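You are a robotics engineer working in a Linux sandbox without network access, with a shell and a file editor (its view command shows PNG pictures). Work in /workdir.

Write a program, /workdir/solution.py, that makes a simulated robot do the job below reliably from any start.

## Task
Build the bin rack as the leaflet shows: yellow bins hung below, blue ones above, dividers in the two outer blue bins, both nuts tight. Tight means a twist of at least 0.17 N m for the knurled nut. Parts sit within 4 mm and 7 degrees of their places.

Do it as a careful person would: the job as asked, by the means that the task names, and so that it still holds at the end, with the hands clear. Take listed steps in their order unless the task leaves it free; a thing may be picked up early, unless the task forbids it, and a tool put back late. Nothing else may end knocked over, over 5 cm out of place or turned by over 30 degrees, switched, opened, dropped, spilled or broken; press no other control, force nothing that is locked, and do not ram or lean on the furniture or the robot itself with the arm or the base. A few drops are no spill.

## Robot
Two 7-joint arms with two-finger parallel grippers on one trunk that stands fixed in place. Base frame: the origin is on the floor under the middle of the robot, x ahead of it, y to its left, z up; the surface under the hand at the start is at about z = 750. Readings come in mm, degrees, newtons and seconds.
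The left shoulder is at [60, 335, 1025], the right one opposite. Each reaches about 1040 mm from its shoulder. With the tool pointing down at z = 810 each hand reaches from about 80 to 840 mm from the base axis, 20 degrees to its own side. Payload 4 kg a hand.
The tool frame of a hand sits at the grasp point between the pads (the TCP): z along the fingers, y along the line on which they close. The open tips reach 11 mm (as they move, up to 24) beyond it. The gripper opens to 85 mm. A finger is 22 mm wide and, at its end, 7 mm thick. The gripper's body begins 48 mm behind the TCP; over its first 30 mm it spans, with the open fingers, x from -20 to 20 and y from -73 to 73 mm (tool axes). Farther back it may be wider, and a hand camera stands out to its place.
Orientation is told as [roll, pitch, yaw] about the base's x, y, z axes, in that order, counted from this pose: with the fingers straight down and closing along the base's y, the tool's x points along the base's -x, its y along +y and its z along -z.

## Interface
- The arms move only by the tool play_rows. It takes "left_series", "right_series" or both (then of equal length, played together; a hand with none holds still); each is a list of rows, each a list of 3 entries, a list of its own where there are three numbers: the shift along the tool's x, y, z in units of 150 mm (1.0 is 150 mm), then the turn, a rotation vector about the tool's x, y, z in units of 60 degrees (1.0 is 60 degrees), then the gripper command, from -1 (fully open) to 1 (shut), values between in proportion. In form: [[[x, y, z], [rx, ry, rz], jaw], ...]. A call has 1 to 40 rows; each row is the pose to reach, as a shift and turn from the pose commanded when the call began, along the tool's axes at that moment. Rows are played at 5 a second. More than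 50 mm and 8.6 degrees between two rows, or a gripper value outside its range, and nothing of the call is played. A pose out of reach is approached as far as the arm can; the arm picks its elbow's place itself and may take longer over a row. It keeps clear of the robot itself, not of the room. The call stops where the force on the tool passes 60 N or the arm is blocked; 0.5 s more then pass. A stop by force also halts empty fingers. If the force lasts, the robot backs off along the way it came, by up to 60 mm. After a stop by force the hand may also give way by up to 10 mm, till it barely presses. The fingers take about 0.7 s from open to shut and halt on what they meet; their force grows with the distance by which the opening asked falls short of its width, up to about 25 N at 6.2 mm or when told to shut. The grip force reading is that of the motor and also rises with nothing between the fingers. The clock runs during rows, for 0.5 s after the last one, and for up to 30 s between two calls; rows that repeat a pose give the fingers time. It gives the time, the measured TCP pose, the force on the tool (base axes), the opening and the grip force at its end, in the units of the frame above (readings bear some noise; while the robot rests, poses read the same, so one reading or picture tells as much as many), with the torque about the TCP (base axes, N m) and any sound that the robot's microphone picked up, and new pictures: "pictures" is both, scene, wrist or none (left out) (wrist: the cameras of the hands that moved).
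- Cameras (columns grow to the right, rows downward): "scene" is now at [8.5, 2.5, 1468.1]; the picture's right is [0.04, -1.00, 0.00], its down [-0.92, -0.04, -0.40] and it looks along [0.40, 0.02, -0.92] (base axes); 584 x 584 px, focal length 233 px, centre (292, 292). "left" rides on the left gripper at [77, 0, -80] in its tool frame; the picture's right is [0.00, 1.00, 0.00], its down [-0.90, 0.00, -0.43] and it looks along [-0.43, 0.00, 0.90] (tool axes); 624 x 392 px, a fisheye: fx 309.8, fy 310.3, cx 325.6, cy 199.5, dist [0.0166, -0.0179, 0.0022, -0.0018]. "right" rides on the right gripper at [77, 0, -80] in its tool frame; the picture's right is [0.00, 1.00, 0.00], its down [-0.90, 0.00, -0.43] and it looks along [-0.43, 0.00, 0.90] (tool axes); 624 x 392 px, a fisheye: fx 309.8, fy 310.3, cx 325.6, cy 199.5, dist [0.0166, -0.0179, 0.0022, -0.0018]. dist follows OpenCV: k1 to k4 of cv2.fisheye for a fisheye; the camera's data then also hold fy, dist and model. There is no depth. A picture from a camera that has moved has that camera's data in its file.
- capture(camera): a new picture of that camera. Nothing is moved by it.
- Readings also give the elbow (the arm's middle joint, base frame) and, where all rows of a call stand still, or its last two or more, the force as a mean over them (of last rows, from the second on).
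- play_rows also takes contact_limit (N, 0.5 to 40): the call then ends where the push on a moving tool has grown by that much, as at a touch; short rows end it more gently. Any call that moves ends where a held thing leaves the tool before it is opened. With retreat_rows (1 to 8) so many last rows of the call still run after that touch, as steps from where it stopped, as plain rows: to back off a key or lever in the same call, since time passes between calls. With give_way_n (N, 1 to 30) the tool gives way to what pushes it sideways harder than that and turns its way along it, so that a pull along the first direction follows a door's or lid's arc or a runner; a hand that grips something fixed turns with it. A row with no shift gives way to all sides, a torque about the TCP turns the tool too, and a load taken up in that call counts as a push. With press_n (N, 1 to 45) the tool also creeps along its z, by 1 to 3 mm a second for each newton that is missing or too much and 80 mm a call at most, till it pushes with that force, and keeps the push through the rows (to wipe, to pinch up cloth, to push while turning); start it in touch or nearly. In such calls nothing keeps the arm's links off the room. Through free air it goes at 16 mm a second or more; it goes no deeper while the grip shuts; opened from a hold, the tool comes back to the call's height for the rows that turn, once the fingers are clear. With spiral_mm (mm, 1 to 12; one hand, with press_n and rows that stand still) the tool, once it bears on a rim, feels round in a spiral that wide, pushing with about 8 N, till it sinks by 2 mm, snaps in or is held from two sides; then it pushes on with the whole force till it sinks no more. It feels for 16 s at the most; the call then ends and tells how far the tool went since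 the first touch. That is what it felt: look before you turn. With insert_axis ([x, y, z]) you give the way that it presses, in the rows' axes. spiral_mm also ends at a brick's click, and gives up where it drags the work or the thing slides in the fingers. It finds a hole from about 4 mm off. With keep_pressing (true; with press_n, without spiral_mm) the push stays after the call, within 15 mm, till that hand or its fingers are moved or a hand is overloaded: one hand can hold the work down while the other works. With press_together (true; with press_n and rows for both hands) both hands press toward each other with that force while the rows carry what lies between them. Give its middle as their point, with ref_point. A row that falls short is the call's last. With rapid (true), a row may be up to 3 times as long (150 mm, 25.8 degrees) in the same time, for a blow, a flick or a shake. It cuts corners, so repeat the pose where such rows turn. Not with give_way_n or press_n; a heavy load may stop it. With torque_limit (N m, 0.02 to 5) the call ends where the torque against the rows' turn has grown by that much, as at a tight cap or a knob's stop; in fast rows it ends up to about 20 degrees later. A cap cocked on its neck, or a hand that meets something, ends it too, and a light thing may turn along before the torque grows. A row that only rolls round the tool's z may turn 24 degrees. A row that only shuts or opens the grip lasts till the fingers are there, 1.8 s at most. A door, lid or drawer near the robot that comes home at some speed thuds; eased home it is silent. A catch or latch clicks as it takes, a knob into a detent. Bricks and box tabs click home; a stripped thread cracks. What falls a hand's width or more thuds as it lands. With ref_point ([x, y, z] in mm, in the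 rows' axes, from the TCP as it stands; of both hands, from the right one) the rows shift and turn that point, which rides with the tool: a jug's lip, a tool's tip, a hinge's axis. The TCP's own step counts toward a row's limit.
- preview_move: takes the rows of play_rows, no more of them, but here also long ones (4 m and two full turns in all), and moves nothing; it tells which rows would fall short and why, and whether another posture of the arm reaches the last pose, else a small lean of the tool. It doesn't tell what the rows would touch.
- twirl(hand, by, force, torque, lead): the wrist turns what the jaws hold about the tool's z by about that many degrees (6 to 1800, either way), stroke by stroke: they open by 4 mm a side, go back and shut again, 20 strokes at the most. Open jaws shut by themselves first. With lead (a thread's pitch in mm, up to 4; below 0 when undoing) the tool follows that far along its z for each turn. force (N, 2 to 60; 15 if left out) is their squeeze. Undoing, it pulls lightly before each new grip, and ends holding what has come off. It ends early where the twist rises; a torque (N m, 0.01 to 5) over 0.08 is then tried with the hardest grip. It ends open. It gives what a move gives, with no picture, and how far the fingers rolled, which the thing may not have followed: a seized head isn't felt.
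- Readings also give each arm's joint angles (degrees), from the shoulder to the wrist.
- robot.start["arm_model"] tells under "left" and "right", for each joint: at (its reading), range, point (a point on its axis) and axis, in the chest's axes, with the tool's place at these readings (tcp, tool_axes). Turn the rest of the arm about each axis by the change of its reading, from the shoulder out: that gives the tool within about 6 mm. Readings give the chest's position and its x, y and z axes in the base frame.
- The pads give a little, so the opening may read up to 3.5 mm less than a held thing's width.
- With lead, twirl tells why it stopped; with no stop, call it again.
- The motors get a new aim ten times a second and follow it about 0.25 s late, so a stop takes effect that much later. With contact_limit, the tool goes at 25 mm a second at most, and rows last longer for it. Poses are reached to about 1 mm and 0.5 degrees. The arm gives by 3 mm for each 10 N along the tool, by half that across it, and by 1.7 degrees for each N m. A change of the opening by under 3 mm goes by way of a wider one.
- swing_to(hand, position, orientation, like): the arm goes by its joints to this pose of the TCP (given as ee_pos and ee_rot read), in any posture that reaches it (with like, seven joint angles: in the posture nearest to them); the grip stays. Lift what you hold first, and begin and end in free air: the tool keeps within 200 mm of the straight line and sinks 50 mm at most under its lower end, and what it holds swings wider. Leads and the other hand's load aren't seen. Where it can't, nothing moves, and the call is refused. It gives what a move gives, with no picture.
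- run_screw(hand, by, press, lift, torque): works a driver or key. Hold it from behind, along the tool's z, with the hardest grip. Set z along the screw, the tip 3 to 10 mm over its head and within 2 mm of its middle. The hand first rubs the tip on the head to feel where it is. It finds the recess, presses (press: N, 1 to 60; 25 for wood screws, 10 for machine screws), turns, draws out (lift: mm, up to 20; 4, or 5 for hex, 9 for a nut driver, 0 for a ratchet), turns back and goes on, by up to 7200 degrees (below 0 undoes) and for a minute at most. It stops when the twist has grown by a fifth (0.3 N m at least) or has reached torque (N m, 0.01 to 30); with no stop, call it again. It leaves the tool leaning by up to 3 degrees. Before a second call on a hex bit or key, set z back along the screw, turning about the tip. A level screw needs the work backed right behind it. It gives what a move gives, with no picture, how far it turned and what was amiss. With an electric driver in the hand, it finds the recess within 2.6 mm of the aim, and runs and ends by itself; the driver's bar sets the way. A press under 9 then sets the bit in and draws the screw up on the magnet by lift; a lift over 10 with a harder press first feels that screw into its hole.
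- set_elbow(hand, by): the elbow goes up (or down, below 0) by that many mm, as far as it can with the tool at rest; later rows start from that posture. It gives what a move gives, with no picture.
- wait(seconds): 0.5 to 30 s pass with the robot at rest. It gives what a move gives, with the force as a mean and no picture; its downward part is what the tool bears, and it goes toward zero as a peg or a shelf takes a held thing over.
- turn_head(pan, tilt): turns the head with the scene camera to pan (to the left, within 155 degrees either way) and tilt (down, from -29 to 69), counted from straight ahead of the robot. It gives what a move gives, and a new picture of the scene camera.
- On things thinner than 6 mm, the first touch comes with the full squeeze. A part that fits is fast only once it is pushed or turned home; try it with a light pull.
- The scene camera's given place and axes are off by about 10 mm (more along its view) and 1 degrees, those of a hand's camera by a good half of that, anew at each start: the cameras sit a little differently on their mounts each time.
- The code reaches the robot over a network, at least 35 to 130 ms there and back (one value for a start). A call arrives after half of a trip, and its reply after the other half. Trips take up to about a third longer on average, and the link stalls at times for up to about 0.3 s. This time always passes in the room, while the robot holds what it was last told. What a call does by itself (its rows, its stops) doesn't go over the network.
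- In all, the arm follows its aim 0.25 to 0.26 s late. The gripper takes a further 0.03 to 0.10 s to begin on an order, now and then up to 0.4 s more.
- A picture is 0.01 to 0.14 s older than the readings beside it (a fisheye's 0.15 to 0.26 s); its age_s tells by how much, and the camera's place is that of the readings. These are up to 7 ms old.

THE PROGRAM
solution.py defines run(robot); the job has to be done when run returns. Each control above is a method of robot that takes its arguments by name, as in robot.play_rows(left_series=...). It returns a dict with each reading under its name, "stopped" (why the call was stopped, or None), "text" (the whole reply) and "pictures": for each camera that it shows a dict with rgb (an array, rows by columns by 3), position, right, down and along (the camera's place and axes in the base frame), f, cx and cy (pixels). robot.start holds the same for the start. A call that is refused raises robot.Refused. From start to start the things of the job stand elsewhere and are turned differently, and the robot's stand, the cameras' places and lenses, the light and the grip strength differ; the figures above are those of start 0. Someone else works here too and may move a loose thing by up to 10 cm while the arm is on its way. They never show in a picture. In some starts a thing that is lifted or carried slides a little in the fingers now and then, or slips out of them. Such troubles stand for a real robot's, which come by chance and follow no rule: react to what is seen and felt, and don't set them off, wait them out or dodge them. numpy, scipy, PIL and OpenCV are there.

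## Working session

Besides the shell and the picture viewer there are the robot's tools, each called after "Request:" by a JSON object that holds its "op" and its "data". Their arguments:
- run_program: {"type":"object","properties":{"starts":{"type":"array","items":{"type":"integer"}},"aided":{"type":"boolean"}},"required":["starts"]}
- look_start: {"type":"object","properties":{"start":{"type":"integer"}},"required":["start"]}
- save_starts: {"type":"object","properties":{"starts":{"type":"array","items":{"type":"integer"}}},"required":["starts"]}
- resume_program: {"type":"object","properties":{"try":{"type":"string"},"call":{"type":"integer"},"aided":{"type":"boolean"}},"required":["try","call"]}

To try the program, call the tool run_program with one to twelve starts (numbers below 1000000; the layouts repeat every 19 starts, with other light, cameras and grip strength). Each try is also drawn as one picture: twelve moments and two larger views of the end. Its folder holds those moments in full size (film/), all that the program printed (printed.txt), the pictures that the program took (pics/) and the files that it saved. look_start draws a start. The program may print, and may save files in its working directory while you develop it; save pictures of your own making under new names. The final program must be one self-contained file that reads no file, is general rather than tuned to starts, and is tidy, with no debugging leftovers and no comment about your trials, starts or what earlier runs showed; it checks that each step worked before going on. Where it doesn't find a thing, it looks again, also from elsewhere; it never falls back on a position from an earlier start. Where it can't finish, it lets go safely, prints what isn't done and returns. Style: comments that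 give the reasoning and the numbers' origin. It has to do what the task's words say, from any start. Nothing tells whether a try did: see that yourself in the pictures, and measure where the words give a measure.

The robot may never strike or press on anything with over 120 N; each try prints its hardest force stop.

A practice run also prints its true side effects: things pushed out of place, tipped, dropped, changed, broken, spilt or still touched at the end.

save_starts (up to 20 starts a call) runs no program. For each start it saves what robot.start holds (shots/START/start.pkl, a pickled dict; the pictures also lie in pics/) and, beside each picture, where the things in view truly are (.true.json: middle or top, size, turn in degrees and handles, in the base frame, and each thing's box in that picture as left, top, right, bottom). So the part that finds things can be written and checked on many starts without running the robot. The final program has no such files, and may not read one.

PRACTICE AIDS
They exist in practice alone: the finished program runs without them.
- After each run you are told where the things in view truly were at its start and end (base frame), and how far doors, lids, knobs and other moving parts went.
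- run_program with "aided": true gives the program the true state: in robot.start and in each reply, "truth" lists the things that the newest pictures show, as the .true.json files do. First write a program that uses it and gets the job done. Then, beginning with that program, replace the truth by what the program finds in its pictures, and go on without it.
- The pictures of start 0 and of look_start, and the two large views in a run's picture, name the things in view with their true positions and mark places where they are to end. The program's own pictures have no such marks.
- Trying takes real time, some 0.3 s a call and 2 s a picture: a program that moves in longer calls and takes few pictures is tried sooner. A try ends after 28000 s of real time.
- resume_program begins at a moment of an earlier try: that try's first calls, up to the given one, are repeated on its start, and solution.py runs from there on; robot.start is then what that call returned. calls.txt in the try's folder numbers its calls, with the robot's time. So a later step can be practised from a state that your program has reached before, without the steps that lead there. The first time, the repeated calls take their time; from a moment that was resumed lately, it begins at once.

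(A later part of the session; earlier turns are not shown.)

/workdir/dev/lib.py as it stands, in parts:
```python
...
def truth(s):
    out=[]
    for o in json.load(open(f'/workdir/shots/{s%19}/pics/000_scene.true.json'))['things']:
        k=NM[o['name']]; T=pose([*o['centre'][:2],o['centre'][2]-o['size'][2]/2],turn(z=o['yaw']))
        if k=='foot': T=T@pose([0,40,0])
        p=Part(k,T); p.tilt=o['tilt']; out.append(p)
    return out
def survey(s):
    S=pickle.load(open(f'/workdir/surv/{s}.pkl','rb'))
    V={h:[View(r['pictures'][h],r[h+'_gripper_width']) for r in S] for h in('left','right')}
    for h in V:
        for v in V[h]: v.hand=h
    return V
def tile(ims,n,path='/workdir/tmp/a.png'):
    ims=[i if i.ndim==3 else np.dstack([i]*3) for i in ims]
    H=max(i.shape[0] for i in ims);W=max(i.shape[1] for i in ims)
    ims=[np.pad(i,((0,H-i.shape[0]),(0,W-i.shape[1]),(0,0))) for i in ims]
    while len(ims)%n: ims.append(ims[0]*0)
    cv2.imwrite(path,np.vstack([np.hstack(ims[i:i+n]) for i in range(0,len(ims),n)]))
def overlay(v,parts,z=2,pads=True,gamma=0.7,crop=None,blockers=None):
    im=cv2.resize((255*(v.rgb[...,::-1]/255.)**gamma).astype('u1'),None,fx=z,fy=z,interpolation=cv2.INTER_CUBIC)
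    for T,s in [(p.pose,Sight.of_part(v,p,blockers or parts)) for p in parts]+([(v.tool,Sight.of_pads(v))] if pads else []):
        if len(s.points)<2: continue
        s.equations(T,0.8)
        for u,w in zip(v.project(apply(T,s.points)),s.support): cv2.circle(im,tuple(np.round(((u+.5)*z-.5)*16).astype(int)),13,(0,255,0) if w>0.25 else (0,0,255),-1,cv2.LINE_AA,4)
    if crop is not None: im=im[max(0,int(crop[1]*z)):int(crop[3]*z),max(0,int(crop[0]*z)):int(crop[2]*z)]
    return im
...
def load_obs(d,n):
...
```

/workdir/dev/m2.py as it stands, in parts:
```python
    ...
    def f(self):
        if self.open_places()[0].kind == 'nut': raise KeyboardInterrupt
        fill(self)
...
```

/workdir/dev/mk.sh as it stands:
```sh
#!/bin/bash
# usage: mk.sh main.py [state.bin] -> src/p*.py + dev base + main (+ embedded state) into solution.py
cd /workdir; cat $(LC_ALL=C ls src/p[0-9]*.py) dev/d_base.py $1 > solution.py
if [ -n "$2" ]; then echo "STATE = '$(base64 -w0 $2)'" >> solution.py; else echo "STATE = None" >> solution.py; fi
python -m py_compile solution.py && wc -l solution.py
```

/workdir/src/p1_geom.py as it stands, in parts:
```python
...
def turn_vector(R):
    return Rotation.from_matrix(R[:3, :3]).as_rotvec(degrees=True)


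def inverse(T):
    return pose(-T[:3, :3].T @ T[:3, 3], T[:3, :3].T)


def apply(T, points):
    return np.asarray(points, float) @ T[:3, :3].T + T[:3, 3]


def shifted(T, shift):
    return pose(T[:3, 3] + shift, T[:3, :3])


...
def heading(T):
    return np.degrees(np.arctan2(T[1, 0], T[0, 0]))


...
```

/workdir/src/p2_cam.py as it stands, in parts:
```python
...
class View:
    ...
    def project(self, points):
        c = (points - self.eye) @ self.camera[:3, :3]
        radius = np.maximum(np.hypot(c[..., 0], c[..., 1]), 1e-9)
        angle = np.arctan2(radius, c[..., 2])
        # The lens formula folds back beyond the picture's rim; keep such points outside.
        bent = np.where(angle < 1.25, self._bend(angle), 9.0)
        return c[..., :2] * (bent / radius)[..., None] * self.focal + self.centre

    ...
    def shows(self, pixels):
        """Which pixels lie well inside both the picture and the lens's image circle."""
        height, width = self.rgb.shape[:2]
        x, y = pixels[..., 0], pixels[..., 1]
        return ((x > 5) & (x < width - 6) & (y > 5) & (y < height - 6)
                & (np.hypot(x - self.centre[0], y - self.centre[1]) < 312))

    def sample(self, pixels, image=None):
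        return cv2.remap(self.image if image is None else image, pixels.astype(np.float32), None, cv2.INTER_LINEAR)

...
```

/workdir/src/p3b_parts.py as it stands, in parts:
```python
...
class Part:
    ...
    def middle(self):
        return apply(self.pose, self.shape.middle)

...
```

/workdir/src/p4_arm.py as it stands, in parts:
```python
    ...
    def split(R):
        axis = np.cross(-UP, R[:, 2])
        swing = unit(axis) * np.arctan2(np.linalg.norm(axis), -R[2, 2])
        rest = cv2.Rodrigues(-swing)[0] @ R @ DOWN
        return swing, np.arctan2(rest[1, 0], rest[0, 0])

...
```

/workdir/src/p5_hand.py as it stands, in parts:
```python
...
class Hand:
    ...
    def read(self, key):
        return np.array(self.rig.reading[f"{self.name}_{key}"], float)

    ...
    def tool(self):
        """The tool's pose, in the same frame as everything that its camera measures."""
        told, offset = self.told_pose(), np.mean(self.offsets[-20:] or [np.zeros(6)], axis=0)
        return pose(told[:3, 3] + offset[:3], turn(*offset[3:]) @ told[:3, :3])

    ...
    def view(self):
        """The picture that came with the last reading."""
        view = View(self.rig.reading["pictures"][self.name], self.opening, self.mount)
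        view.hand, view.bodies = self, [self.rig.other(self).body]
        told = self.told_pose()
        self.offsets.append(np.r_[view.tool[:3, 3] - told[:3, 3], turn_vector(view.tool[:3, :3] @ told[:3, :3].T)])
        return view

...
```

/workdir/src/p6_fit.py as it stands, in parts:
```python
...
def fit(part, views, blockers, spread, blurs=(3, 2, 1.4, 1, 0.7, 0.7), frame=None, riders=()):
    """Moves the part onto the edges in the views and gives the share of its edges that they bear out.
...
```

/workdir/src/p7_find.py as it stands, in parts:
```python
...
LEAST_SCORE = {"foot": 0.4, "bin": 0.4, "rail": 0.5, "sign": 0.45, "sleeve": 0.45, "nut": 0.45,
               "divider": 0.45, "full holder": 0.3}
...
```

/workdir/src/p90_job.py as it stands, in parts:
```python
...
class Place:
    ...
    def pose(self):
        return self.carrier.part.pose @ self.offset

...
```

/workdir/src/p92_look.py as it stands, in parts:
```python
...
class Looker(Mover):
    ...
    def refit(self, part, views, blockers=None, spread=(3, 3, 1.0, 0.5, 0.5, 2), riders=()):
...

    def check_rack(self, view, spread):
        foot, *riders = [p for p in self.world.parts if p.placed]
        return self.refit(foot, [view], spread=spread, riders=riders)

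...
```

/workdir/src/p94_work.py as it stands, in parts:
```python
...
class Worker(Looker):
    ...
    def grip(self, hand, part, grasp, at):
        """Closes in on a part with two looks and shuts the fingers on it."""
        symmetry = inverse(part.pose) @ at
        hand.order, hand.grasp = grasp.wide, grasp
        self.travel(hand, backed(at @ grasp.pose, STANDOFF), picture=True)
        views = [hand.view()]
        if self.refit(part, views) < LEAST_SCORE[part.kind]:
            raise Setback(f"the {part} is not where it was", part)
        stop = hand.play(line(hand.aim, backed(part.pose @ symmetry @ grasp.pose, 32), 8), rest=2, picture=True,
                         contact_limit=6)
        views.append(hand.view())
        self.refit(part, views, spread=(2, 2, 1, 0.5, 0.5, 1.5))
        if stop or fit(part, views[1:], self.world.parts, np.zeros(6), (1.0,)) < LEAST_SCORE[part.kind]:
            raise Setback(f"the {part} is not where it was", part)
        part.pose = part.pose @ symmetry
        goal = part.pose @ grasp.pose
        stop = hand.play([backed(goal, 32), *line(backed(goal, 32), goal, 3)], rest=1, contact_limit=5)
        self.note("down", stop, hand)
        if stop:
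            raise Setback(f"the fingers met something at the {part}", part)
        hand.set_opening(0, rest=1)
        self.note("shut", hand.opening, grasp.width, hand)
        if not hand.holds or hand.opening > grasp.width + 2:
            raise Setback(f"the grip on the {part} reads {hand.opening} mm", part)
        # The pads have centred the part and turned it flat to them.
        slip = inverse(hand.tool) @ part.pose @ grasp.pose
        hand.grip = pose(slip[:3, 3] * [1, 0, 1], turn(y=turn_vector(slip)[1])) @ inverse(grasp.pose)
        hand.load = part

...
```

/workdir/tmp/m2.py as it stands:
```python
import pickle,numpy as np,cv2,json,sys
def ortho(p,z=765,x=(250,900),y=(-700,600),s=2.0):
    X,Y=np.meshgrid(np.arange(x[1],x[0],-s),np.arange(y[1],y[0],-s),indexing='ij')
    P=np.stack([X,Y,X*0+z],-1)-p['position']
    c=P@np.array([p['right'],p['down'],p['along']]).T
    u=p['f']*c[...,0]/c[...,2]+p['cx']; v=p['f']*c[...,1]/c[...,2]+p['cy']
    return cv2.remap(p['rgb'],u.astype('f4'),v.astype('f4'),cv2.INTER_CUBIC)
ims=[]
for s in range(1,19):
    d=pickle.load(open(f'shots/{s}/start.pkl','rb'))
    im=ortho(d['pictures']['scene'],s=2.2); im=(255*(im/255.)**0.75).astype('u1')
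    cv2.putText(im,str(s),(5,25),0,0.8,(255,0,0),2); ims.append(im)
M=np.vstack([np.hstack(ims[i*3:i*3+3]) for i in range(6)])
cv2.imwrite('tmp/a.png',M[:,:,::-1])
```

```bash
cd /workdir && cat dev/d_base.py dev/m2.py dev/lib.py dev/brief.sh dev/log.sh dev/show.py dev/crop.py dev/t_plan.py; ls; ls runs | tail -20
```

```text
# ---------------- development only ----------------
import re, pickle, base64, time, zlib, copyreg, os
np.set_printoptions(precision=2, suppress=True, linewidth=200)
LOG = open('dev.txt', 'w')
def vec(A, B):
    D = inverse(A) @ B
    return np.r_[D[:3, 3], turn_vector(D)]
def overlay(v, parts, blockers, z=2):
    im = cv2.resize((255 * (v.rgb[..., ::-1] / 255.) ** 0.7).astype('u1'), None, fx=z, fy=z, interpolation=cv2.INTER_CUBIC)
    for p in parts:
        s = Sight.of_part(v, p, blockers)
        if len(s.points) < 2: continue
        s.equations(p.pose, 0.8)
        for u, w in zip(v.project(apply(p.pose, s.points)), s.support):
            cv2.circle(im, tuple(np.round(((u + .5) * z - .5) * 16).astype(int)), 13, (0, 255, 0) if w > 0.25 else (0, 0, 255), -1, cv2.LINE_AA, 4)
    return im
CALLS = [0]; SHOT = [0]
_call = Rig.call
def call(self, control, **a):
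    CALLS[0] += 1
    r = _call(self, control, **a)
    if control not in ('play_rows', 'wait', 'preview_move') or 'short' in r['text'] or (r['stopped'] and 'as was asked' not in r['stopped']) or any(k in a for k in ('press_n', 'torque_limit')):
        print(f'  #{CALLS[0]} {control}', {k: v for k, v in a.items() if 'series' not in k}, '|', ' / '.join(l for l in r['text'].split('\n') if not l.startswith(('left_', 'right_', 'time_s', 'chest', 'head')) and 'joints allow' not in l)[:400], file=LOG, flush=True)
    return r
Rig.call = call
def note(self, what, *w):
    if what == 'STEP': return snap(self)
    if what == 'BROUGHT': return snap(self, hand=w[0], place=w[1], watcher=w[2])
    if what == 'SETBACK': snap(self, setback=(str(w[0]), w[0].part))
    out = [f'#{CALLS[0]} t{self.rig.reading["time_s"]:.0f}', what]
    if what == 'leg' and max(w[-1]) < 1 and max(abs(w[3])) < 2.5 and not w[2]: out[0] = '~' + out[0]
    if what in ('down', 'lifted', 'open') and not (what != 'open' and w[0]) or not self.steps: out[0] = '~' + out[0]
    if w and isinstance(w[0], Part) and len(w) == 4:
        p, before, views, score = w
        out += [str(p), np.round(p.pose[:3, 3], 1), 'd', vec(before, p.pose), '%.2f' % score, 'seen %.0f' % getattr(p, 'seen', -1)]
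        if self.steps:
            SHOT[0] += 1; out.append(f'o{SHOT[0]:03d}')
            ps = [p] if p.kind != 'foot' else [q for q in self.world.parts if q.placed]
            pickle.dump(dict(views=[(v.hand.name, v.tool, v.camera, v.opening, int(v.rgb.sum())) for v in views], bodies=[(h.tool, round(h.opening)) for h in self.rig.hands], grasp=[h.grasp and h.grasp.pose for h in self.rig.hands], part=(p.kind, p.pose, p.colour), before=before,
                             parts=[(q.kind, q.pose, q.colour, q.placed) for q in self.world.parts if q is not p]), open(f'o{SHOT[0]:03d}.pkl', 'wb'))
            cv2.imwrite(f'o{SHOT[0]:03d}.jpg', overlay(views[-1], ps, self.world.parts), [1, 85])
    else:
        for x in w:
            if isinstance(x, Hand): out += ['e', np.round(vec(x.aim, x.tool), 1), 'F', np.round(x.read('force') @ x.tool[:3, :3], 1), 'M', x.read('moment') @ x.tool[:3, :3], 'w', x.opening]
            elif isinstance(x, str) and 'stopped in row' in x: out.append('STOP' + x[14:18] + ('touch' if 'as was asked' in x else x[30:80]))
            elif isinstance(x, float): out.append('%.2f' % x)
            else: out.append(x)
    print(re.sub(r'\[ ', '[', re.sub(' +', ' ', ' '.join(map(str, out)))), file=LOG, flush=True)
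Mover.note = note
class P(pickle.Pickler):
    def reducer_override(self, o):
        if isinstance(o, Shape):
            for k, v in SHAPES.items():
                if v is o: return _shape, (k,)
        return NotImplemented
    def persistent_id(self, o):
        if isinstance(o, type) and o.__name__ in ('Job', 'Rig', 'Hand', 'World', 'Part', 'Place', 'Grasp'): return o.__name__
        if o is _shape: return '_shape'
def _shape(k): return SHAPES[k]
class U(pickle.Unpickler):
    def persistent_load(self, n): return globals()[n]
def snap(job, **extra):
    import io
    rig = job.rig; keep = rig.robot, rig.reading; rig.robot = rig.reading = None
    b = io.BytesIO(); P(b).dump((job, extra, CALLS[0])); rig.robot, rig.reading = keep
    open(f'state{CALLS[0]:04d}.bin', 'wb').write(zlib.compress(b.getvalue()))
    print(f'SNAP {CALLS[0]}', file=LOG, flush=True)
def thaw(robot, blob=None):
    import io
    job, extra, CALLS[0] = U(io.BytesIO(zlib.decompress(blob or base64.b64decode(STATE)))).load()
    job.rig.robot, job.rig.reading = robot, robot.start
    job.world.failed = []
    for st in job.steps:
        for pl in st: pl.rise = pl.entry + HOVER; pl.lead = np.array([0, -8.0 if pl.kind == 'bin' else 0.0, pl.rise])
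    return job, extra
def run(robot):
    if STATE: job, x = thaw(robot)
    else: job, x = Job(robot), {}; job.survey()
    fill = Job.fill
    def f(self):
        if self.open_places()[0].kind == 'nut': raise KeyboardInterrupt
        fill(self)
    Job.fill = f
    try:
        if 'hand' in x: job.seat(x['hand'], x['place'], x['watcher'])
        if 'setback' in x: job.recover(Setback(*x['setback']))
        job.build()
    except (KeyboardInterrupt, Setback): pass
import pickle,sys,time,glob,json
for f in sorted(glob.glob('/workdir/src/p[0-9]*.py')): exec(compile(open(f).read(),f,'exec'))
np.set_printoptions(precision=2,suppress=True,linewidth=170)
NM={'small bin':'bin','bin rail':'rail','header sign':'sign','rack foot':'foot','spacer sleeve':'sleeve','bin divider':'divider'}
def truth(s):
    out=[]
    for o in json.load(open(f'/workdir/shots/{s%19}/pics/000_scene.true.json'))['things']:
        k=NM[o['name']]; T=pose([*o['centre'][:2],o['centre'][2]-o['size'][2]/2],turn(z=o['yaw']))
        if k=='foot': T=T@pose([0,40,0])
        p=Part(k,T); p.tilt=o['tilt']; out.append(p)
    return out
def survey(s):
    S=pickle.load(open(f'/workdir/surv/{s}.pkl','rb'))
    V={h:[View(r['pictures'][h],r[h+'_gripper_width']) for r in S] for h in('left','right')}
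    for h in V:
        for v in V[h]: v.hand=h
    return V
def tile(ims,n,path='/workdir/tmp/a.png'):
    ims=[i if i.ndim==3 else np.dstack([i]*3) for i in ims]
    H=max(i.shape[0] for i in ims);W=max(i.shape[1] for i in ims)
    ims=[np.pad(i,((0,H-i.shape[0]),(0,W-i.shape[1]),(0,0))) for i in ims]
    while len(ims)%n: ims.append(ims[0]*0)
    cv2.imwrite(path,np.vstack([np.hstack(ims[i:i+n]) for i in range(0,len(ims),n)]))
def overlay(v,parts,z=2,pads=True,gamma=0.7,crop=None,blockers=None):
    im=cv2.resize((255*(v.rgb[...,::-1]/255.)**gamma).astype('u1'),None,fx=z,fy=z,interpolation=cv2.INTER_CUBIC)
    for T,s in [(p.pose,Sight.of_part(v,p,blockers or parts)) for p in parts]+([(v.tool,Sight.of_pads(v))] if pads else []):
        if len(s.points)<2: continue
        s.equations(T,0.8)
        for u,w in zip(v.project(apply(T,s.points)),s.support): cv2.circle(im,tuple(np.round(((u+.5)*z-.5)*16).astype(int)),13,(0,255,0) if w>0.25 else (0,0,255),-1,cv2.LINE_AA,4)
    if crop is not None: im=im[max(0,int(crop[1]*z)):int(crop[3]*z),max(0,int(crop[0]*z)):int(crop[2]*z)]
    return im
def md(m): d=inverse(MOUNT)@m; return np.r_[d[:3,3],turn_vector(d)]
import io,zlib,os
def _shape(k): return SHAPES[k]
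class _U(pickle.Unpickler):
    def persistent_load(self, n): return globals()[n]
def state(run, call):
    d=sorted(glob.glob(f'/workdir/runs/{run}*'))[-1] if '/' not in run else run
    return _U(io.BytesIO(zlib.decompress(open(f'{d}/state{call:04d}.bin','rb').read()))).load()[:2]
def pic(path, opening, mount):
    j=json.load(open(path+'.json')); j['rgb']=cv2.imread(path+'.png')[...,::-1]
    return View(j,opening,mount)
_PICS={}
def load_obs(d,n):
    if '/' not in d: d=sorted(glob.glob(f'/workdir/runs/{d}*'))[-1]
    o=pickle.load(open(f'{d}/{n}.pkl','rb'))
    if d not in _PICS:
        fs=sorted(glob.glob(f'{d}/pics/*t.json'),key=lambda f:int(f.split('/')[-1].split('_')[0])); _PICS[d]=[(f[:-5],json.load(open(f))) for f in fs]
    views=[]
    for name,tool,camera,opening,*key in o['views']:
        eye=apply(tool,MOUNT[:3,3])
        c=[f for f,j in _PICS[d] if f.endswith(name) and np.linalg.norm(eye-j['position'])<0.06]
        vs=[pic(f,opening,inverse(tool)@camera) for f in c]
        if key: vs=[v for v in vs if int(v.rgb.sum())==key[0]]
        v=vs[0]; v.hand=name; views.append(v)
    o['views']=views; k,T,c=o['part']; o['part']=Part(k,T,c)
    ps=[]
    for k,T,c,pl in o['parts']: p=Part(k,T,c); p.placed=pl; ps.append(p)
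    o['parts']=ps
    if 'bodies' in o: o['bodies']=[Part('hand',T,shape=gripper_shape(w)) for T,w in o['bodies']]
    return o
#!/bin/bash
# one line per part for each run matching the prefix
for d in /workdir/runs/${1}*; do echo "== $d $(tail -1 $d/calls.txt)"; grep -E 'PLAN|OFF|SETBACK|DETOUR|NO LOOK|found|stopped|short|NUT|HAND' $d/dev.txt | sed -E 's/^~//; s/ t[0-9]+ / /; s/PLAN //' | cut -c1-${2:-110} | awk '/OFF/{sub(/^#[0-9]+ /,""); printf " => %s\n",$0; o=0; next} {if(o)printf "\n"; printf "%s",$0; o=1} END{if(o)printf "\n"}'; tail -2 $d/printed.txt | cut -c1-200; done
#!/bin/bash
cd /workdir/runs; d=$(ls -d ${1}* | tail -1); grep -v '^~' $d/dev.txt | cut -c1-200 | tr '\n' '|' | sed 's/|SNAP/ SNAP/g' | tr '|' '\n'
import cv2,sys,numpy as np,glob
# show.py dir scale ncols names...
d=sorted(glob.glob(f'/workdir/runs/{sys.argv[1]}*'))[-1]; z=float(sys.argv[2]); n=int(sys.argv[3])
f=[x for a in sys.argv[4:] for x in sorted(glob.glob(f'{d}/{a}*')) if x.endswith(('png','jpg'))]
ims=[]
for x in f:
    im=cv2.imread(x); im=cv2.resize(im,None,fx=z*624/im.shape[1],fy=z*624/im.shape[1],interpolation=cv2.INTER_AREA if z*624<im.shape[1] else cv2.INTER_CUBIC); cv2.putText(im,x.split('/')[-1],(5,15),0,.5,(255,255,0),1); ims.append(im)
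H=max(i.shape[0] for i in ims);W=max(i.shape[1] for i in ims)
ims=[np.pad(i,((0,H-i.shape[0]),(0,W-i.shape[1]),(0,0))) for i in ims]
while len(ims)%n: ims.append(ims[0]*0)
cv2.imwrite('/workdir/tmp/a.png',np.vstack([np.hstack(ims[i:i+n]) for i in range(0,len(ims),n)]))
import sys; sys.path.insert(0,'/workdir/dev')
from lib import *
# crop.py run half ncols names : overlays cropped round the part
d=sorted(glob.glob(f'/workdir/runs/{sys.argv[1]}*'))[-1]; half=int(sys.argv[2]); ims=[]
for n in sys.argv[4:]:
    o=load_obs(d,n); v=o['views'][-1]; u=v.project(o['part'].middle[None])[0]
    z=180/half; im=overlay(v,[o['part']],z=z,pads=False,blockers=o['parts'])
    im=np.pad(im,((180,180),(180,180),(0,0))); x,y=np.clip((u*z).astype(int),0,[im.shape[1]-360,im.shape[0]-360])
    im=im[y:y+360,x:x+360].copy(); cv2.putText(im,n,(5,15),0,.5,(255,255,0),1); ims.append(im)
tile(ims,int(sys.argv[3]))
import sys; sys.path.insert(0,'dev')
from lib import *
class H:
    def __init__(s,n): s.name=n
hands=[H('left'),H('right')]
for s in map(int,sys.argv[1:]):
    W=World(); ps,W.clutter=pickle.load(open(f'tmp/world{s}.pkl','rb')); W.parts=[Part(*p) for p in ps]
    fh=W.parts.pop(); W.parts+=[Part('holder',fh.pose)]+[Part('divider',fh.pose@pose([0,y,0])) for y in HOLDER_SLOTS]
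    F=W.parts[0].pose; F=pose([*F[:2,3],750],turn(z=heading(F)))
    binat=lambda x,z:F@pose([x,-HOOK_Y,z-1.5])
    steps=[('rail',None,[F@pose([0,0,12])],158),('bin','yellow',[binat(x,12) for x in NOTCHES],30),('sleeve',None,[F@pose([x,0,48]) for x in(-150,150)],122),('rail',None,[F@pose([0,0,84])],86),
      ('bin','blue',[binat(x,84) for x in NOTCHES],30),('divider',None,[binat(x,84)@pose([0,SLOT_Y,2.6]) for x in(-102,102)],47),('sign',None,[F@pose([0,0,120])],50),('nut',None,[F@pose([x,0,137.5]) for x in(-150,150)],32)]
    out=f'{s}: '; t=time.time()
    for kind,col,goals,rise in steps:
        for goal in goals:
            best=None
            for p in W.parts:
                if p.kind==kind and (col is None or p.colour==col) and not p.placed:
                    pl=W.plan(hands,p,goal,rise)
                    if pl and (best is None or pl[0][0]<best[0][0]): best=(pl[0],p)
                    q=p
            if best:
                (c,h,g,at,to),p=best; out+=f"{kind[0]}{h.name[0].upper()}{g.width:.0f}/{np.degrees(np.arccos(-g.pose[2,2])):.0f}={c:.1f} "
            else: p=q; out+=f'{kind}:NONE({len(W.plan(hands,p,None,rise))},{len(W.plan(hands,p,goal,rise,False))}) '
            p.pose=goal; p.placed=True
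    print(out,'%.0fs'%(time.time()-t),flush=True)
__pycache__
dev
pics
runs
shots
solution.py
src
start0
surv
tmp
010_start17
010_start18
012_start1
013_start0
014_start0
015_start0
016_start0
017_start0
018_start0
019_start0
020_start0
021_start0
022_start0
023_start0
024_start0
025_start0
026_start14
026_start8
026_start9
027_start8
```

```bash
cd /workdir && ls runs/027_start8 | head -30; ls runs/027_start8/film; tail -30 runs/027_start8/dev.txt; ls tmp | head -50; ls start0/pics
```

```text
calls.txt
dev.txt
film
film.png
o001.jpg
o001.pkl
o002.jpg
o002.pkl
o003.jpg
o003.pkl
o004.jpg
o004.pkl
o005.jpg
o005.pkl
o006.jpg
o006.pkl
o007.jpg
o007.pkl
o008.jpg
o008.pkl
o009.jpg
o009.pkl
o010.jpg
o010.pkl
o011.jpg
o011.pkl
o012.jpg
o012.pkl
o013.jpg
o013.pkl
00_0s.png
01_67s.png
02_99s.png
03_140s.png
04_196s.png
05_248s.png
06_343s.png
07_427s.png
08_625s.png
09_869s.png
10_965s.png
11_1115s.png
~#482 t1020 leg 1.16 [0. 0. 0.] None [0.1 0. 0.1] [-0.03 -0.01 0.02] [0.1 0.1]
~#483 t1022 leg 0.11 [0. 0. 0.] None [0.3 -0.1 0.4] [0.02 -0.01 -0.03] [0.2 0.2]
#484 t1023 leg -0.86 [0. 0. 0.] None [-2.5 -1.4 3.4] [0.01 -0.1 0.02] [1.5 1.5]
#487 t1028 refit foot [642.4 28.6 749.1] d [1.22 2.27 1.75 0. 0. 0.19] 0.67 seen 2081 o060
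#487 t1028 refit divider [603.3 -73.1 841.1] d [0.49 0.29 1.36 1.6 0.01 0.12] 0.87 seen 114 o061
#487 t1028 OFF 0.85 [0.49 0.29 1.36 1.6 0.01 0.12]
SNAP 487
#487 t1028 PLAN divider left 0.81 [0. 0. 43.49] [0. 0. -1.] 2.80
#492 t1043 refit divider [697.8 263.6 756.5] d [-0.54 0.81 0.01 -0.25 0.05 -4.9 ] 0.37 seen 66 o062
SNAP 492
#492 t1043 SETBACK the divider is not where it was
#505 t1072 refit divider [602.3 129.9 838.9] d [1.12 -0.63 -0.89 -0.16 -0.04 0.18] 0.28 seen 85 o063
#505 t1072 OFF 0.02 [1.12 -0.63 -0.89 -0.16 -0.04 0.18]
#518 t1115 check nut [680.05 -198.87 756.82] 0.92
#518 t1115 check nut [597.15 -222.02 756.31] 0.89
#518 t1115 check sign [547.26 -455.83 753.55] 0.81
#518 t1115 refit divider [602.6 128.7 839.4] d [2.33 -0.3 -0.32 -0.55 -1.62 -0.13] 0.17 seen 246 o064
#518 t1115 OFF 0.00 [2.33 -0.3 -0.32 -0.55 -1.62 -0.13]
SNAP 518
SNAP 518
#518 t1115 SETBACK no divider is in sight
SNAP 518
SNAP 518
#518 t1115 SETBACK no divider is in sight
SNAP 518
SNAP 518
#518 t1115 SETBACK no divider is in sight
SNAP 518
SNAP 518
#518 t1115 SETBACK no divider is in sight
a.png
b.png
c1.py
geo.pkl
m0.png
m1.png
m2.py
mont.py
mounts.pkl
mounts2.pkl
mv.py
padres.pkl
t.py
t1.py
world0.pkl
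world1.pkl
world10.pkl
world11.pkl
world12.pkl
world13.pkl
world14.pkl
world15.pkl
world16.pkl
world17.pkl
world18.pkl
world2.pkl
world3.pkl
world4.pkl
world5.pkl
world6.pkl
world7.pkl
world8.pkl
world9.pkl
000_left.json
000_left.png
000_right.json
000_right.png
000_scene.json
000_scene.png
```

View /workdir/start0/pics/000_scene.png

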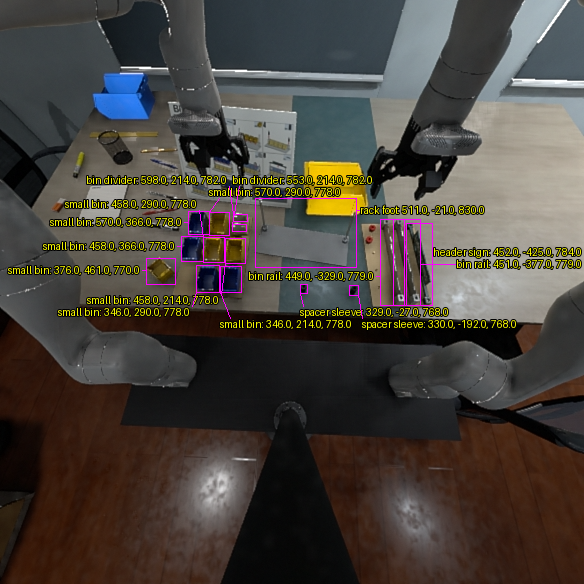

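```bash
cd /workdir && export OMP_NUM_THREADS=1 && cat > tmp/t.py <<'E'
import sys; sys.path.insert(0,'dev')
from lib import *
ims=[]
for n in ('o052','o053','o062'):
    o=load_obs('027',n); v=o['views'][-1]; p=o['part']; p.pose=o['before']
    h=[q for q in o['parts'] if q.kind=='holder'][0]
    print(n,p.pose[:3,3],h.pose[:3,3],heading(p.pose),heading(h.pose))
    for dy in(-4,-2,0,2,4):
        p.pose=o['before']@pose([0,dy,0]); s=fit(p,o['views'],o['parts'],(3,3,1,.5,.5,2),); D=inverse(o['before'])@p.pose; print(dy,'%.2f'%s,D[:3,3],turn_vector(D),p.seen)
    p.pose=o['before']
    u=v.project(p.middle[None])[0]
    ims.append(overlay(v,[p,h],z=3,pads=False,blockers=o['parts']+[p],crop=(u[0]-90,u[1]-90,u[0]+90,u[1]+90)))
tile(ims,3)
E
python tmp/t.py
```

```text
o052 [653.66 264.09 756.35] [676.16 264.13 756.4 ] 90.10874868561358 90.10874868561358
-4 0.38 [ 0.29 -3.43  0.02] [-0.23  0.01  0.68] 59.798977443609026
-2 0.26 [-0.13 -0.76  0.05] [-0.1   0.03 -5.2 ] 60.85612030075189
0 0.61 [0.02 0.73 0.08] [-0.04  0.02 -0.33] 59.798977443609026
2 0.63 [0.02 0.75 0.05] [-0.02  0.02 -0.3 ] 59.798977443609026
4 0.24 [0.08 3.76 0.16] [-0.01  0.01  1.42] 59.798977443609026
o053 [652.94 264.08 756.42] [676.16 264.13 756.4 ] 89.7896907034047 90.10874868561358
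-4 0.32 [-0.6  -3.59  0.2 ] [-0.17 -0.02 -1.7 ] 130.95127819548873
-2 0.33 [-0.27 -1.33  0.02] [-0.24  0.04 -4.26] 124.78875187969926
0 0.58 [-0.02  0.1   0.15] [ 0.14  0.03 -0.11] 121.24427067669174
2 0.57 [-0.03  0.13  0.13] [ 0.17  0.03 -0.13] 121.24427067669174
4 0.24 [2.23 3.79 0.23] [ 0.64 -0.02  0.18] 118.24427067669174
o062 [698.66 264.17 756.46] [676.16 264.13 756.4 ] 90.10874868561358 90.10874868561358
-4 0.33 [ 1.76 -2.86 -0.07] [ 0.45 -0.01  0.47] 67.61774436090225
-2 0.35 [-0.32 -0.8  -0.12] [-0.15 -0.   -1.51] 65.67488721804511
0 0.36 [-0.51  0.82  0.01] [-0.25  0.05 -4.97] 65.67488721804511
2 0.59 [-0.19  2.39  0.07] [ 0.08  0.04 -1.06] 59.798977443609026
4 0.59 [-0.11  2.5   0.07] [ 0.2   0.03 -0.89] 59.798977443609026
```

View /workdir/tmp/a.png

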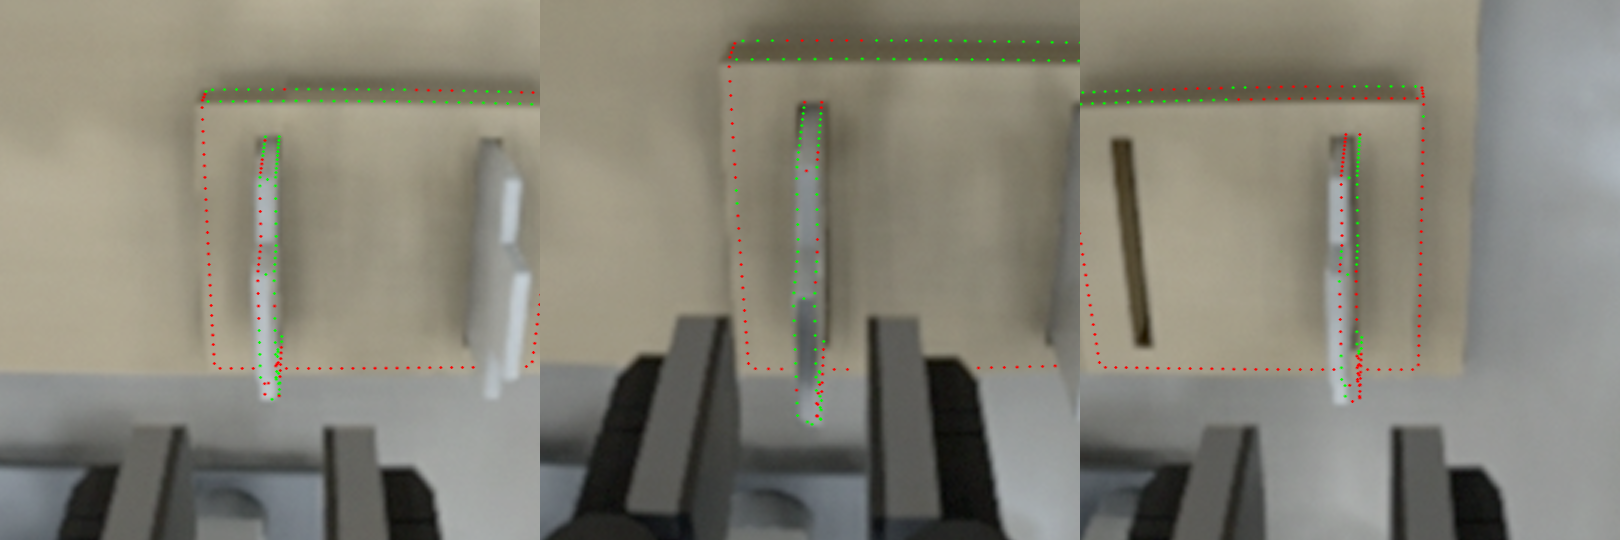

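```bash
cd /workdir && export OMP_NUM_THREADS=1 && python - <<'E'
import re
s=open('src/p92_look.py').read()
s=s.replace('''    def check_rack(self, view, spread):''','''    def relocate(self, part, view):
        """Refits from several starts across the picture, since a thin part can lock onto a slot or a shadow."""
        before, tries = part.pose, []
        for side in (0, -2.5, 2.5, -5, 5):
            part.pose = shifted(before, side * view.tool[:3, 1])
            tries.append((fit(part, [view], self.world.parts, (3, 3, 1, 0.5, 0.5, 1)), part.pose))
        part.pose = max(tries, key=lambda entry: entry[0])[1]
        return self.refit(part, [view])

    def check_rack(self, view, spread):''')
open('src/p92_look.py','w').write(s)
s=open('src/p94_work.py').read()
s=s.replace('''        if self.refit(part, views) < LEAST_SCORE[part.kind]:''','''        if self.relocate(part, views[0]) < LEAST_SCORE[part.kind]:''')
open('src/p94_work.py','w').write(s)
E
dev/mk.sh dev/m2.py runs/027_start8/state0487.bin
```

```text
2058 solution.py
```

Request:
{"op": "resume_program", "data": {"try": "027_start8", "call": 487}}

```text
start 8: the program ran to its end; ended at 1280 s after 134 calls; force stops 0; side effects: none; picture: runs/028_start8/film.png
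truly, at the start (base frame, mm): rack foot middle [600.0, 30.0, 830.0], turned -90.0 degrees; bin rail middle [527.0, -265.0, 779.0], turned -1.0 degrees; small bin middle [510.0, 506.0, 770.0], turned -69.0 degrees; small bin middle [558.0, 340.0, 778.0], turned -90.0 degrees; small bin middle [558.0, 264.0, 778.0], turned -90.0 degrees; small bin middle [670.0, 340.0, 778.0], turned -90.0 degrees; spacer sleeve middle [698.0, 30.0, 768.0], turned 72.0 degrees; bin divider middle [653.0, 264.0, 782.0], turned -90.0 degrees; bin rail middle [562.0, -321.0, 779.0], turned 1.0 degrees; small bin middle [446.0, 340.0, 778.0], turned -90.0 degrees; small bin middle [446.0, 264.0, 778.0], turned -90.0 degrees; small bin middle [558.0, 416.0, 778.0], turned -90.0 degrees; small bin middle [670.0, 416.0, 778.0], turned -90.0 degrees; spacer sleeve middle [406.0, -23.0, 768.0], turned 127.0 degrees; bin divider middle [698.0, 264.0, 782.0], turned -90.0 degrees; header sign middle [545.0, -455.0, 780.0], turned -139.0 degrees
truly, at the end (base frame, mm): rack foot middle [600.0, 30.0, 830.0], turned -90.0 degrees; bin rail middle [640.0, 30.0, 791.0], turned -90.0 degrees; small bin middle [604.0, -72.0, 788.0], turned -90.0 degrees; small bin middle [604.0, -5.0, 788.0], turned -90.0 degrees; small bin middle [604.0, 132.0, 788.0], turned -90.0 degrees; small bin middle [604.0, 64.0, 788.0], turned -90.0 degrees; spacer sleeve middle [640.0, -120.0, 824.0], turned 163.0 degrees; bin divider middle [601.0, -73.0, 867.0], turned 90.0 degrees; bin rail middle [640.0, 30.0, 863.0], turned -90.0 degrees; small bin middle [604.0, 131.0, 859.0], turned -90.0 degrees; small bin middle [604.0, 64.0, 859.0], turned -90.0 degrees; small bin middle [604.0, -5.0, 859.0], turned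 -90.0 degrees; small bin middle [604.0, -72.0, 859.0], turned -90.0 degrees; spacer sleeve middle [640.0, 180.0, 824.0], turned -143.0 degrees; bin divider middle [601.0, 131.0, 867.0], turned 90.0 degrees; header sign middle [639.0, 30.0, 904.0], turned 90.0 degrees
Setback: stopped in row 7 (right hand): the held thing left the tool; the commanded pose is now the measured one.
```

```bash
cd /workdir && dev/log.sh 028 | tail -50
```

```text
#492 t1043 refit divider [696.1 264. 756.7] d [0.01 0.2 0.1 0.3 -0. -0.07] 0.59 seen 60 o001
#493 t1046 refit divider [696. 264.3 756.6] d [0.3 0.1 -0.08 0.31 -0.03 -0.27] 0.55 seen 120 o002
#495 t1050 shut 2.80 2.80 e [-0.5 -0.4 0.1 -0.1 0.1 -0.1] F [0.3 0.7 -0.4] M [-0.03 -0.03 0.01] w 2.8
#499 t1066 refit foot [640.3 30. 747. ] d [-0.17 0.16 -0.38 0. 0. 0.06] 0.67 seen 640 o003
#499 t1066 refit blue bin [605.1 131.3 837.1] d [-0.15 0.3 0.22 0.69 0.37 0.02] 0.72 seen 186 o004
#501 t1072 lookout 2.34 [482.18 101.2 1032.12] [0.66 0.18 -0.73] SNAP 502
#503 t1073 refit foot [642.2 28.8 749. ] d [1.24 1.93 2.04 0. 0. 0.09] 0.68 seen 2093 o005
#503 t1073 grip divider [601.8 132.8 902.9] d [-0.3 -0. -1.18 0. 0.11 0. ] 0.69 seen 72 o006
#505 t1077 refit foot [642.3 28.8 749.1] d [1.21 2.03 2.13 0. 0. 0.08] 0.67 seen 2056 o007
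#505 t1077 grip divider [600.2 131.6 884.1] d [-0.26 0. -0.21 -0. 1.13 -0. ] 0.76 seen 70 o008
#512 t1087 leg 34.25 [0.44 0. 0. ] None [1.2 -0.1 3.3] [0.01 0.08 0.03] [1.5 1.5]
#513 t1088 leg 34.22 [0.81 0. 0. ] None [0.9 0. 2.9] [0.02 0.05 0.02] [1.3 1.3]
#515 t1091 refit foot [641.8 29. 749.4] d [0.98 1.58 2.47 0. 0. 0.06] 0.65 seen 2040 o009
#515 t1091 grip divider [602.5 131.3 873.6] d [0.29 0. 0.28 -0. -0.14 -0. ] 0.79 seen 69 o010
#517 t1094 leg 31.08 [0.81 1.01 0. ] None [-0.6 -2.6 2.5] [-0. 0.05 0.06] [1.1 1.1]
#527 t1110 leg -1.19 [0.81 -0.17 0. ] None [-0.6 -1.2 4. ] [0.03 0.09 -0.03] [1.8 1.8]
#530 t1115 refit foot [642. 28.8 749.2] d [1.23 1.78 2.24 0. 0. 0.07] 0.68 seen 2105 o011
#530 t1115 refit divider [602.5 130.9 841.3] d [0.39 -0.59 1.78 1.28 -0.04 0.29] 0.79 seen 109 o012
#530 t1115 OFF 0.77 [0.39 -0.59 1.78 1.28 -0.04 0.29] SNAP 530
#530 t1115 PLAN sign right 0.82 [1.43 0. 45.32] [-0.26 0. -0.97] 3.40
#534 t1127 refit sign [545.8 -456.4 754.1] d [-0.61 0.05 0.21 0.11 -0.23 0.01] 0.84 seen 310 o013
#535 t1130 refit sign [546.1 -456.1 754.6] d [0.42 -0. 0.47 -0.02 -0.13 -0.04] 0.84 seen 612 o014
#537 t1134 shut 4.10 3.40 e [0. -0.5 0.4 -0.1 0.2 -0.1] F [-0.1 0.9 0.4] M [-0.02 0.02 0.07] w 4.1
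#541 t1148 refit foot [641.1 28.5 748. ] d [1.47 0.87 1. 0. 0. -0.23] 0.63 seen 593 o015
#543 t1153 lookout 0.94 [500.39 29.2 1069.88] [0.68 0. -0.73] SNAP 544
#545 t1154 refit foot [641. 29.7 748.3] d [-1.16 -0.1 0.31 0. 0. 0.3 ] 0.64 seen 1612 o016
#545 t1154 grip sign [641.6 31.1 930.5] d [0.82 0. -2. -0. 0.67 0. ] 0.71 seen 404 o017
#547 t1157 refit foot [641. 29.7 748.2] d [-1.19 -0.16 0.24 0. 0. 0.26] 0.64 seen 1613 o018
#547 t1157 grip sign [640.9 29.5 917.5] d [-0.04 0. -0.14 0. -0.07 0. ] 0.76 seen 403 o019
#570 t1193 leg -0.23 [0. 0. 0.24] None [0.9 -0.4 2.2] [0.03 0.13 -0.02] [2.2 0.9]
#571 t1194 leg -1.20 [0. 0. 0.24] None [1. -0.1 2.1] [0.01 0.11 -0.01] [2. 1.]
#572 t1196 leg -1.95 [0. 0. 0.24] None [0.6 -0.6 3. ] [0.02 0.16 -0.02] [2.9 1.4]
  #574 play_rows {'pictures': 'wrist'} 
 stopped in row 7 (right hand): the held thing left the tool; the commanded pose is now the measured one SNAP 574
#574 t1199 SETBACK stopped in row 7 (right hand): the held thing left the tool; the commanded pose is now the measured one SNAP 576
#576 t1202 PLAN sign right 1.12 [-1.43 0. 45.32] [0.26 0. -0.97] 3.40
#581 t1215 refit sign [641.2 27.7 877.7] d [-0. 0.2 0.5 0.41 0.15 -0.01] 0.69 seen 360 o020
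#582 t1218 refit sign [641.2 27.9 878.2] d [-0.2 -0.04 0.49 0.08 0.24 -0.03] 0.67 seen 553 o021
#584 t1222 shut 4.00 3.40 e [0.3 -0.1 0.3 -0. 0.1 -0. ] F [0.1 0.7 0.4] M [-0.01 0.03 0.02] w 4.0
#587 t1226 refit foot [641.3 28.8 748.2] d [-0.28 0.17 0.27 0. 0. 0.15] 0.65 seen 624 o022
#589 t1232 lookout 0.94 [500.63 27.96 1071.53] [0.68 0. -0.73] SNAP 590
#591 t1233 refit foot [641. 30.1 748.2] d [-1.23 -0.32 -0.04 0. 0. 0.15] 0.63 seen 1638 o023
#591 t1233 grip sign [641.2 30. 931.6] d [-1.13 -0. -1.24 -0. -0.45 0. ] 0.76 seen 403 o024
#593 t1236 refit foot [640.9 30. 748.2] d [-1.2 -0.36 -0.07 0. 0. 0.14] 0.63 seen 1638 o025
#593 t1236 grip sign [640.2 28.7 916.6] d [0.08 0. 0.15 -0. -0.03 0. ] 0.68 seen 399 o026
#617 t1273 leg 0.23 [0. 0. 0.] None [0.4 -0. 1.7] [-0.02 0.12 -0.01] [1.8 0.6]
#618 t1275 leg -0.76 [0. 0. 0.] None [1.2 -1.1 5.1] [0.06 0. -0.06] [3.7 3.7]
#621 t1280 refit foot [641. 30.1 748.3] d [-1.29 -0.35 0.07 0. 0. 0.21] 0.63 seen 1536 o027
#621 t1280 refit sign [640.9 28.6 876.5] d [0.26 -0.41 0.24 0.18 0.16 0.01] 0.63 seen 636 o028
#621 t1280 OFF 0.59 [0.26 -0.41 0.24 0.18 0.16 0.01] SNAP 621
```

View /workdir/runs/028_start8/film.png

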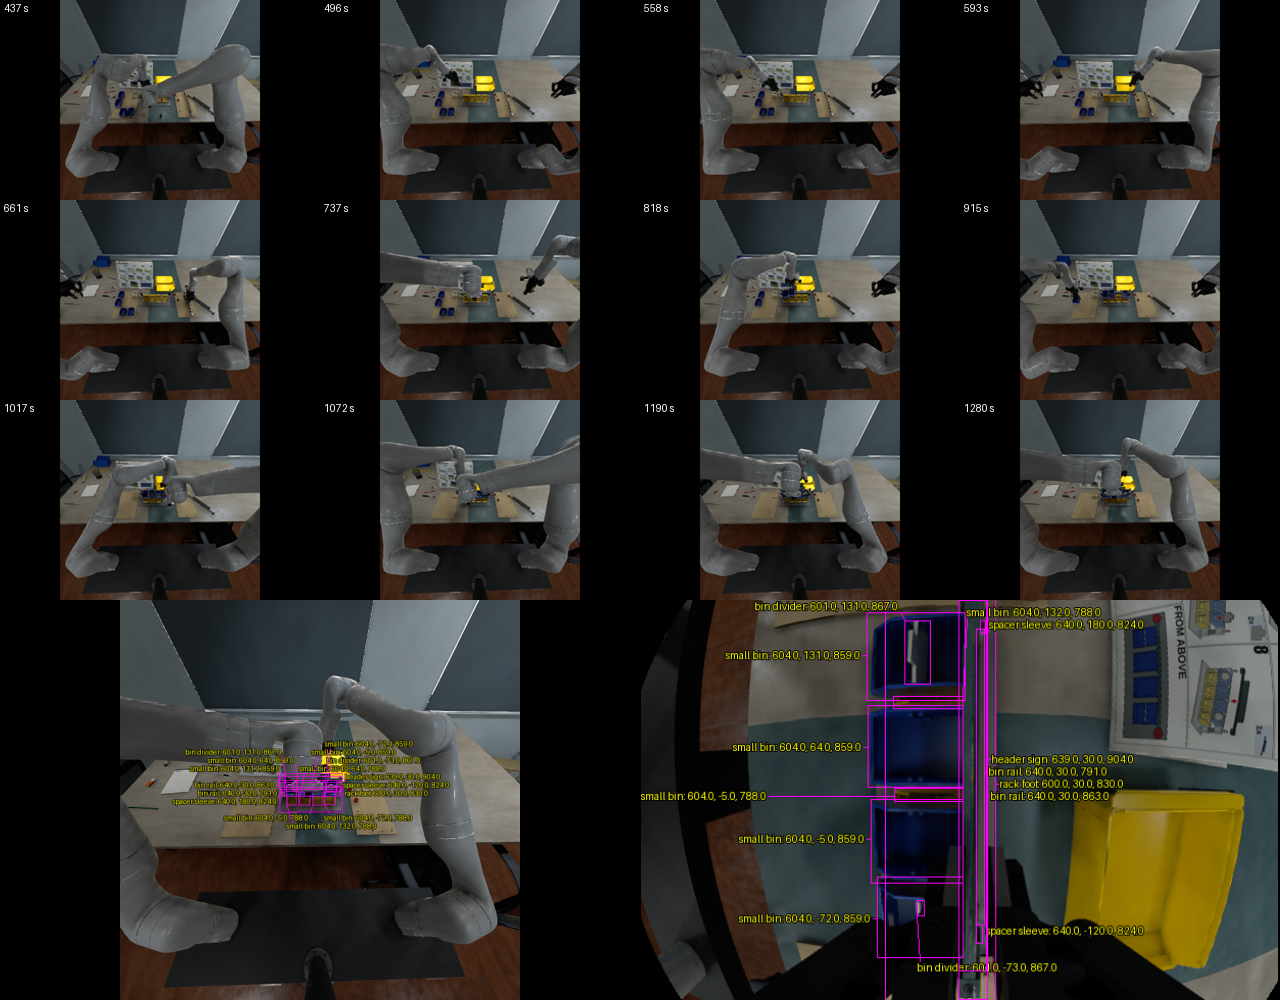

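```bash
cd /workdir && ls runs/028_start8/pics | tail -8; python - <<'E'
import cv2,glob,numpy as np
fs=sorted(glob.glob('/workdir/runs/028_start8/pics/*.png'),key=lambda f:int(f.split('/')[-1].split('_')[0]))
print(len(fs))
g=lambda f:cv2.resize((255*(cv2.imread(f)/255.)**0.65).astype('u1'),None,fx=1.5,fy=1.5,interpolation=cv2.INTER_CUBIC)
cv2.imwrite('/workdir/tmp/a.png',np.hstack([g(fs[-1]),g(fs[-2])]))
E
ls tmp/*.png shots/0/pics
```

```text
648_left.json
648_left.png
650_left.json
650_left.png
678_right.json
678_right.png
679_left.json
679_left.png
25
tmp/a.png
tmp/b.png
tmp/m0.png
tmp/m1.png

shots/0/pics:
000_left.json
000_left.png
000_left.true.json
000_right.json
000_right.png
000_right.true.json
000_scene.json
000_scene.png
000_scene.true.json
```

View /workdir/tmp/a.png

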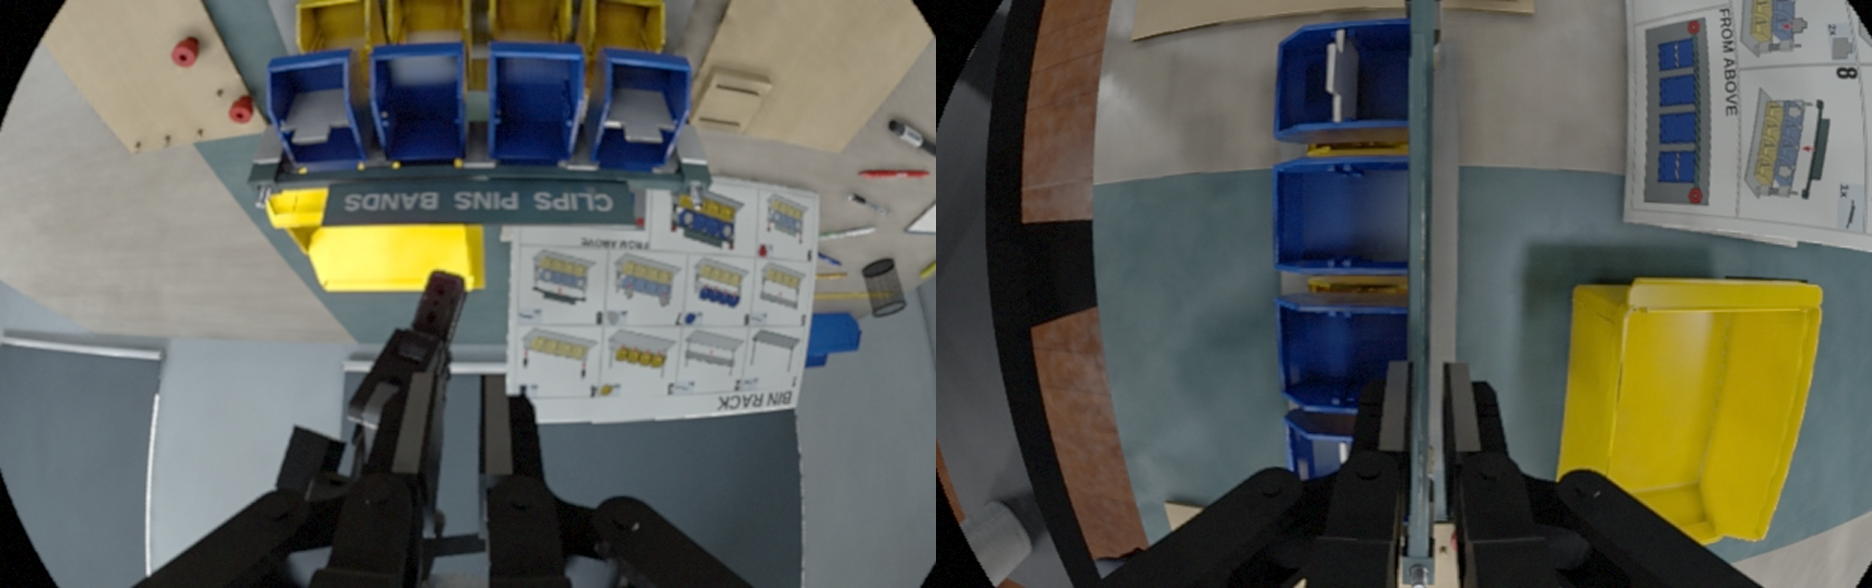

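```bash
cd /workdir && export OMP_NUM_THREADS=1 && cat > tmp/t.py <<'E'
import sys; sys.path.insert(0,'dev')
from lib import *
ims=[]
for s in (8,0):
    V=survey(s); sg=[p for p in truth(s) if p.kind=='sign'][0]
    c=[]
    for h in V:
        for v in V[h]:
            e=apply(inverse(sg.pose),v.eye); u=v.project(sg.middle[None])
            if v.shows(u)[0]: c.append((e[1]/np.linalg.norm(e)**2,v))
    c.sort(key=lambda t:t[0])
    for sgn,(k,v) in ((-1,c[0]),(1,c[-1])):
        xs,zs=np.meshgrid(-sgn*np.linspace(-165,165,660),np.linspace(70,-10,160))
        P=apply(sg.pose,np.dstack([xs,0*xs+sgn*1.7,zs]))
        ims.append((255*(v.sample(v.project(P))[...,::-1]/255.)**0.6).astype('u1'))
tile(ims,2)
E
python tmp/t.py
```

```text
(no output)
```

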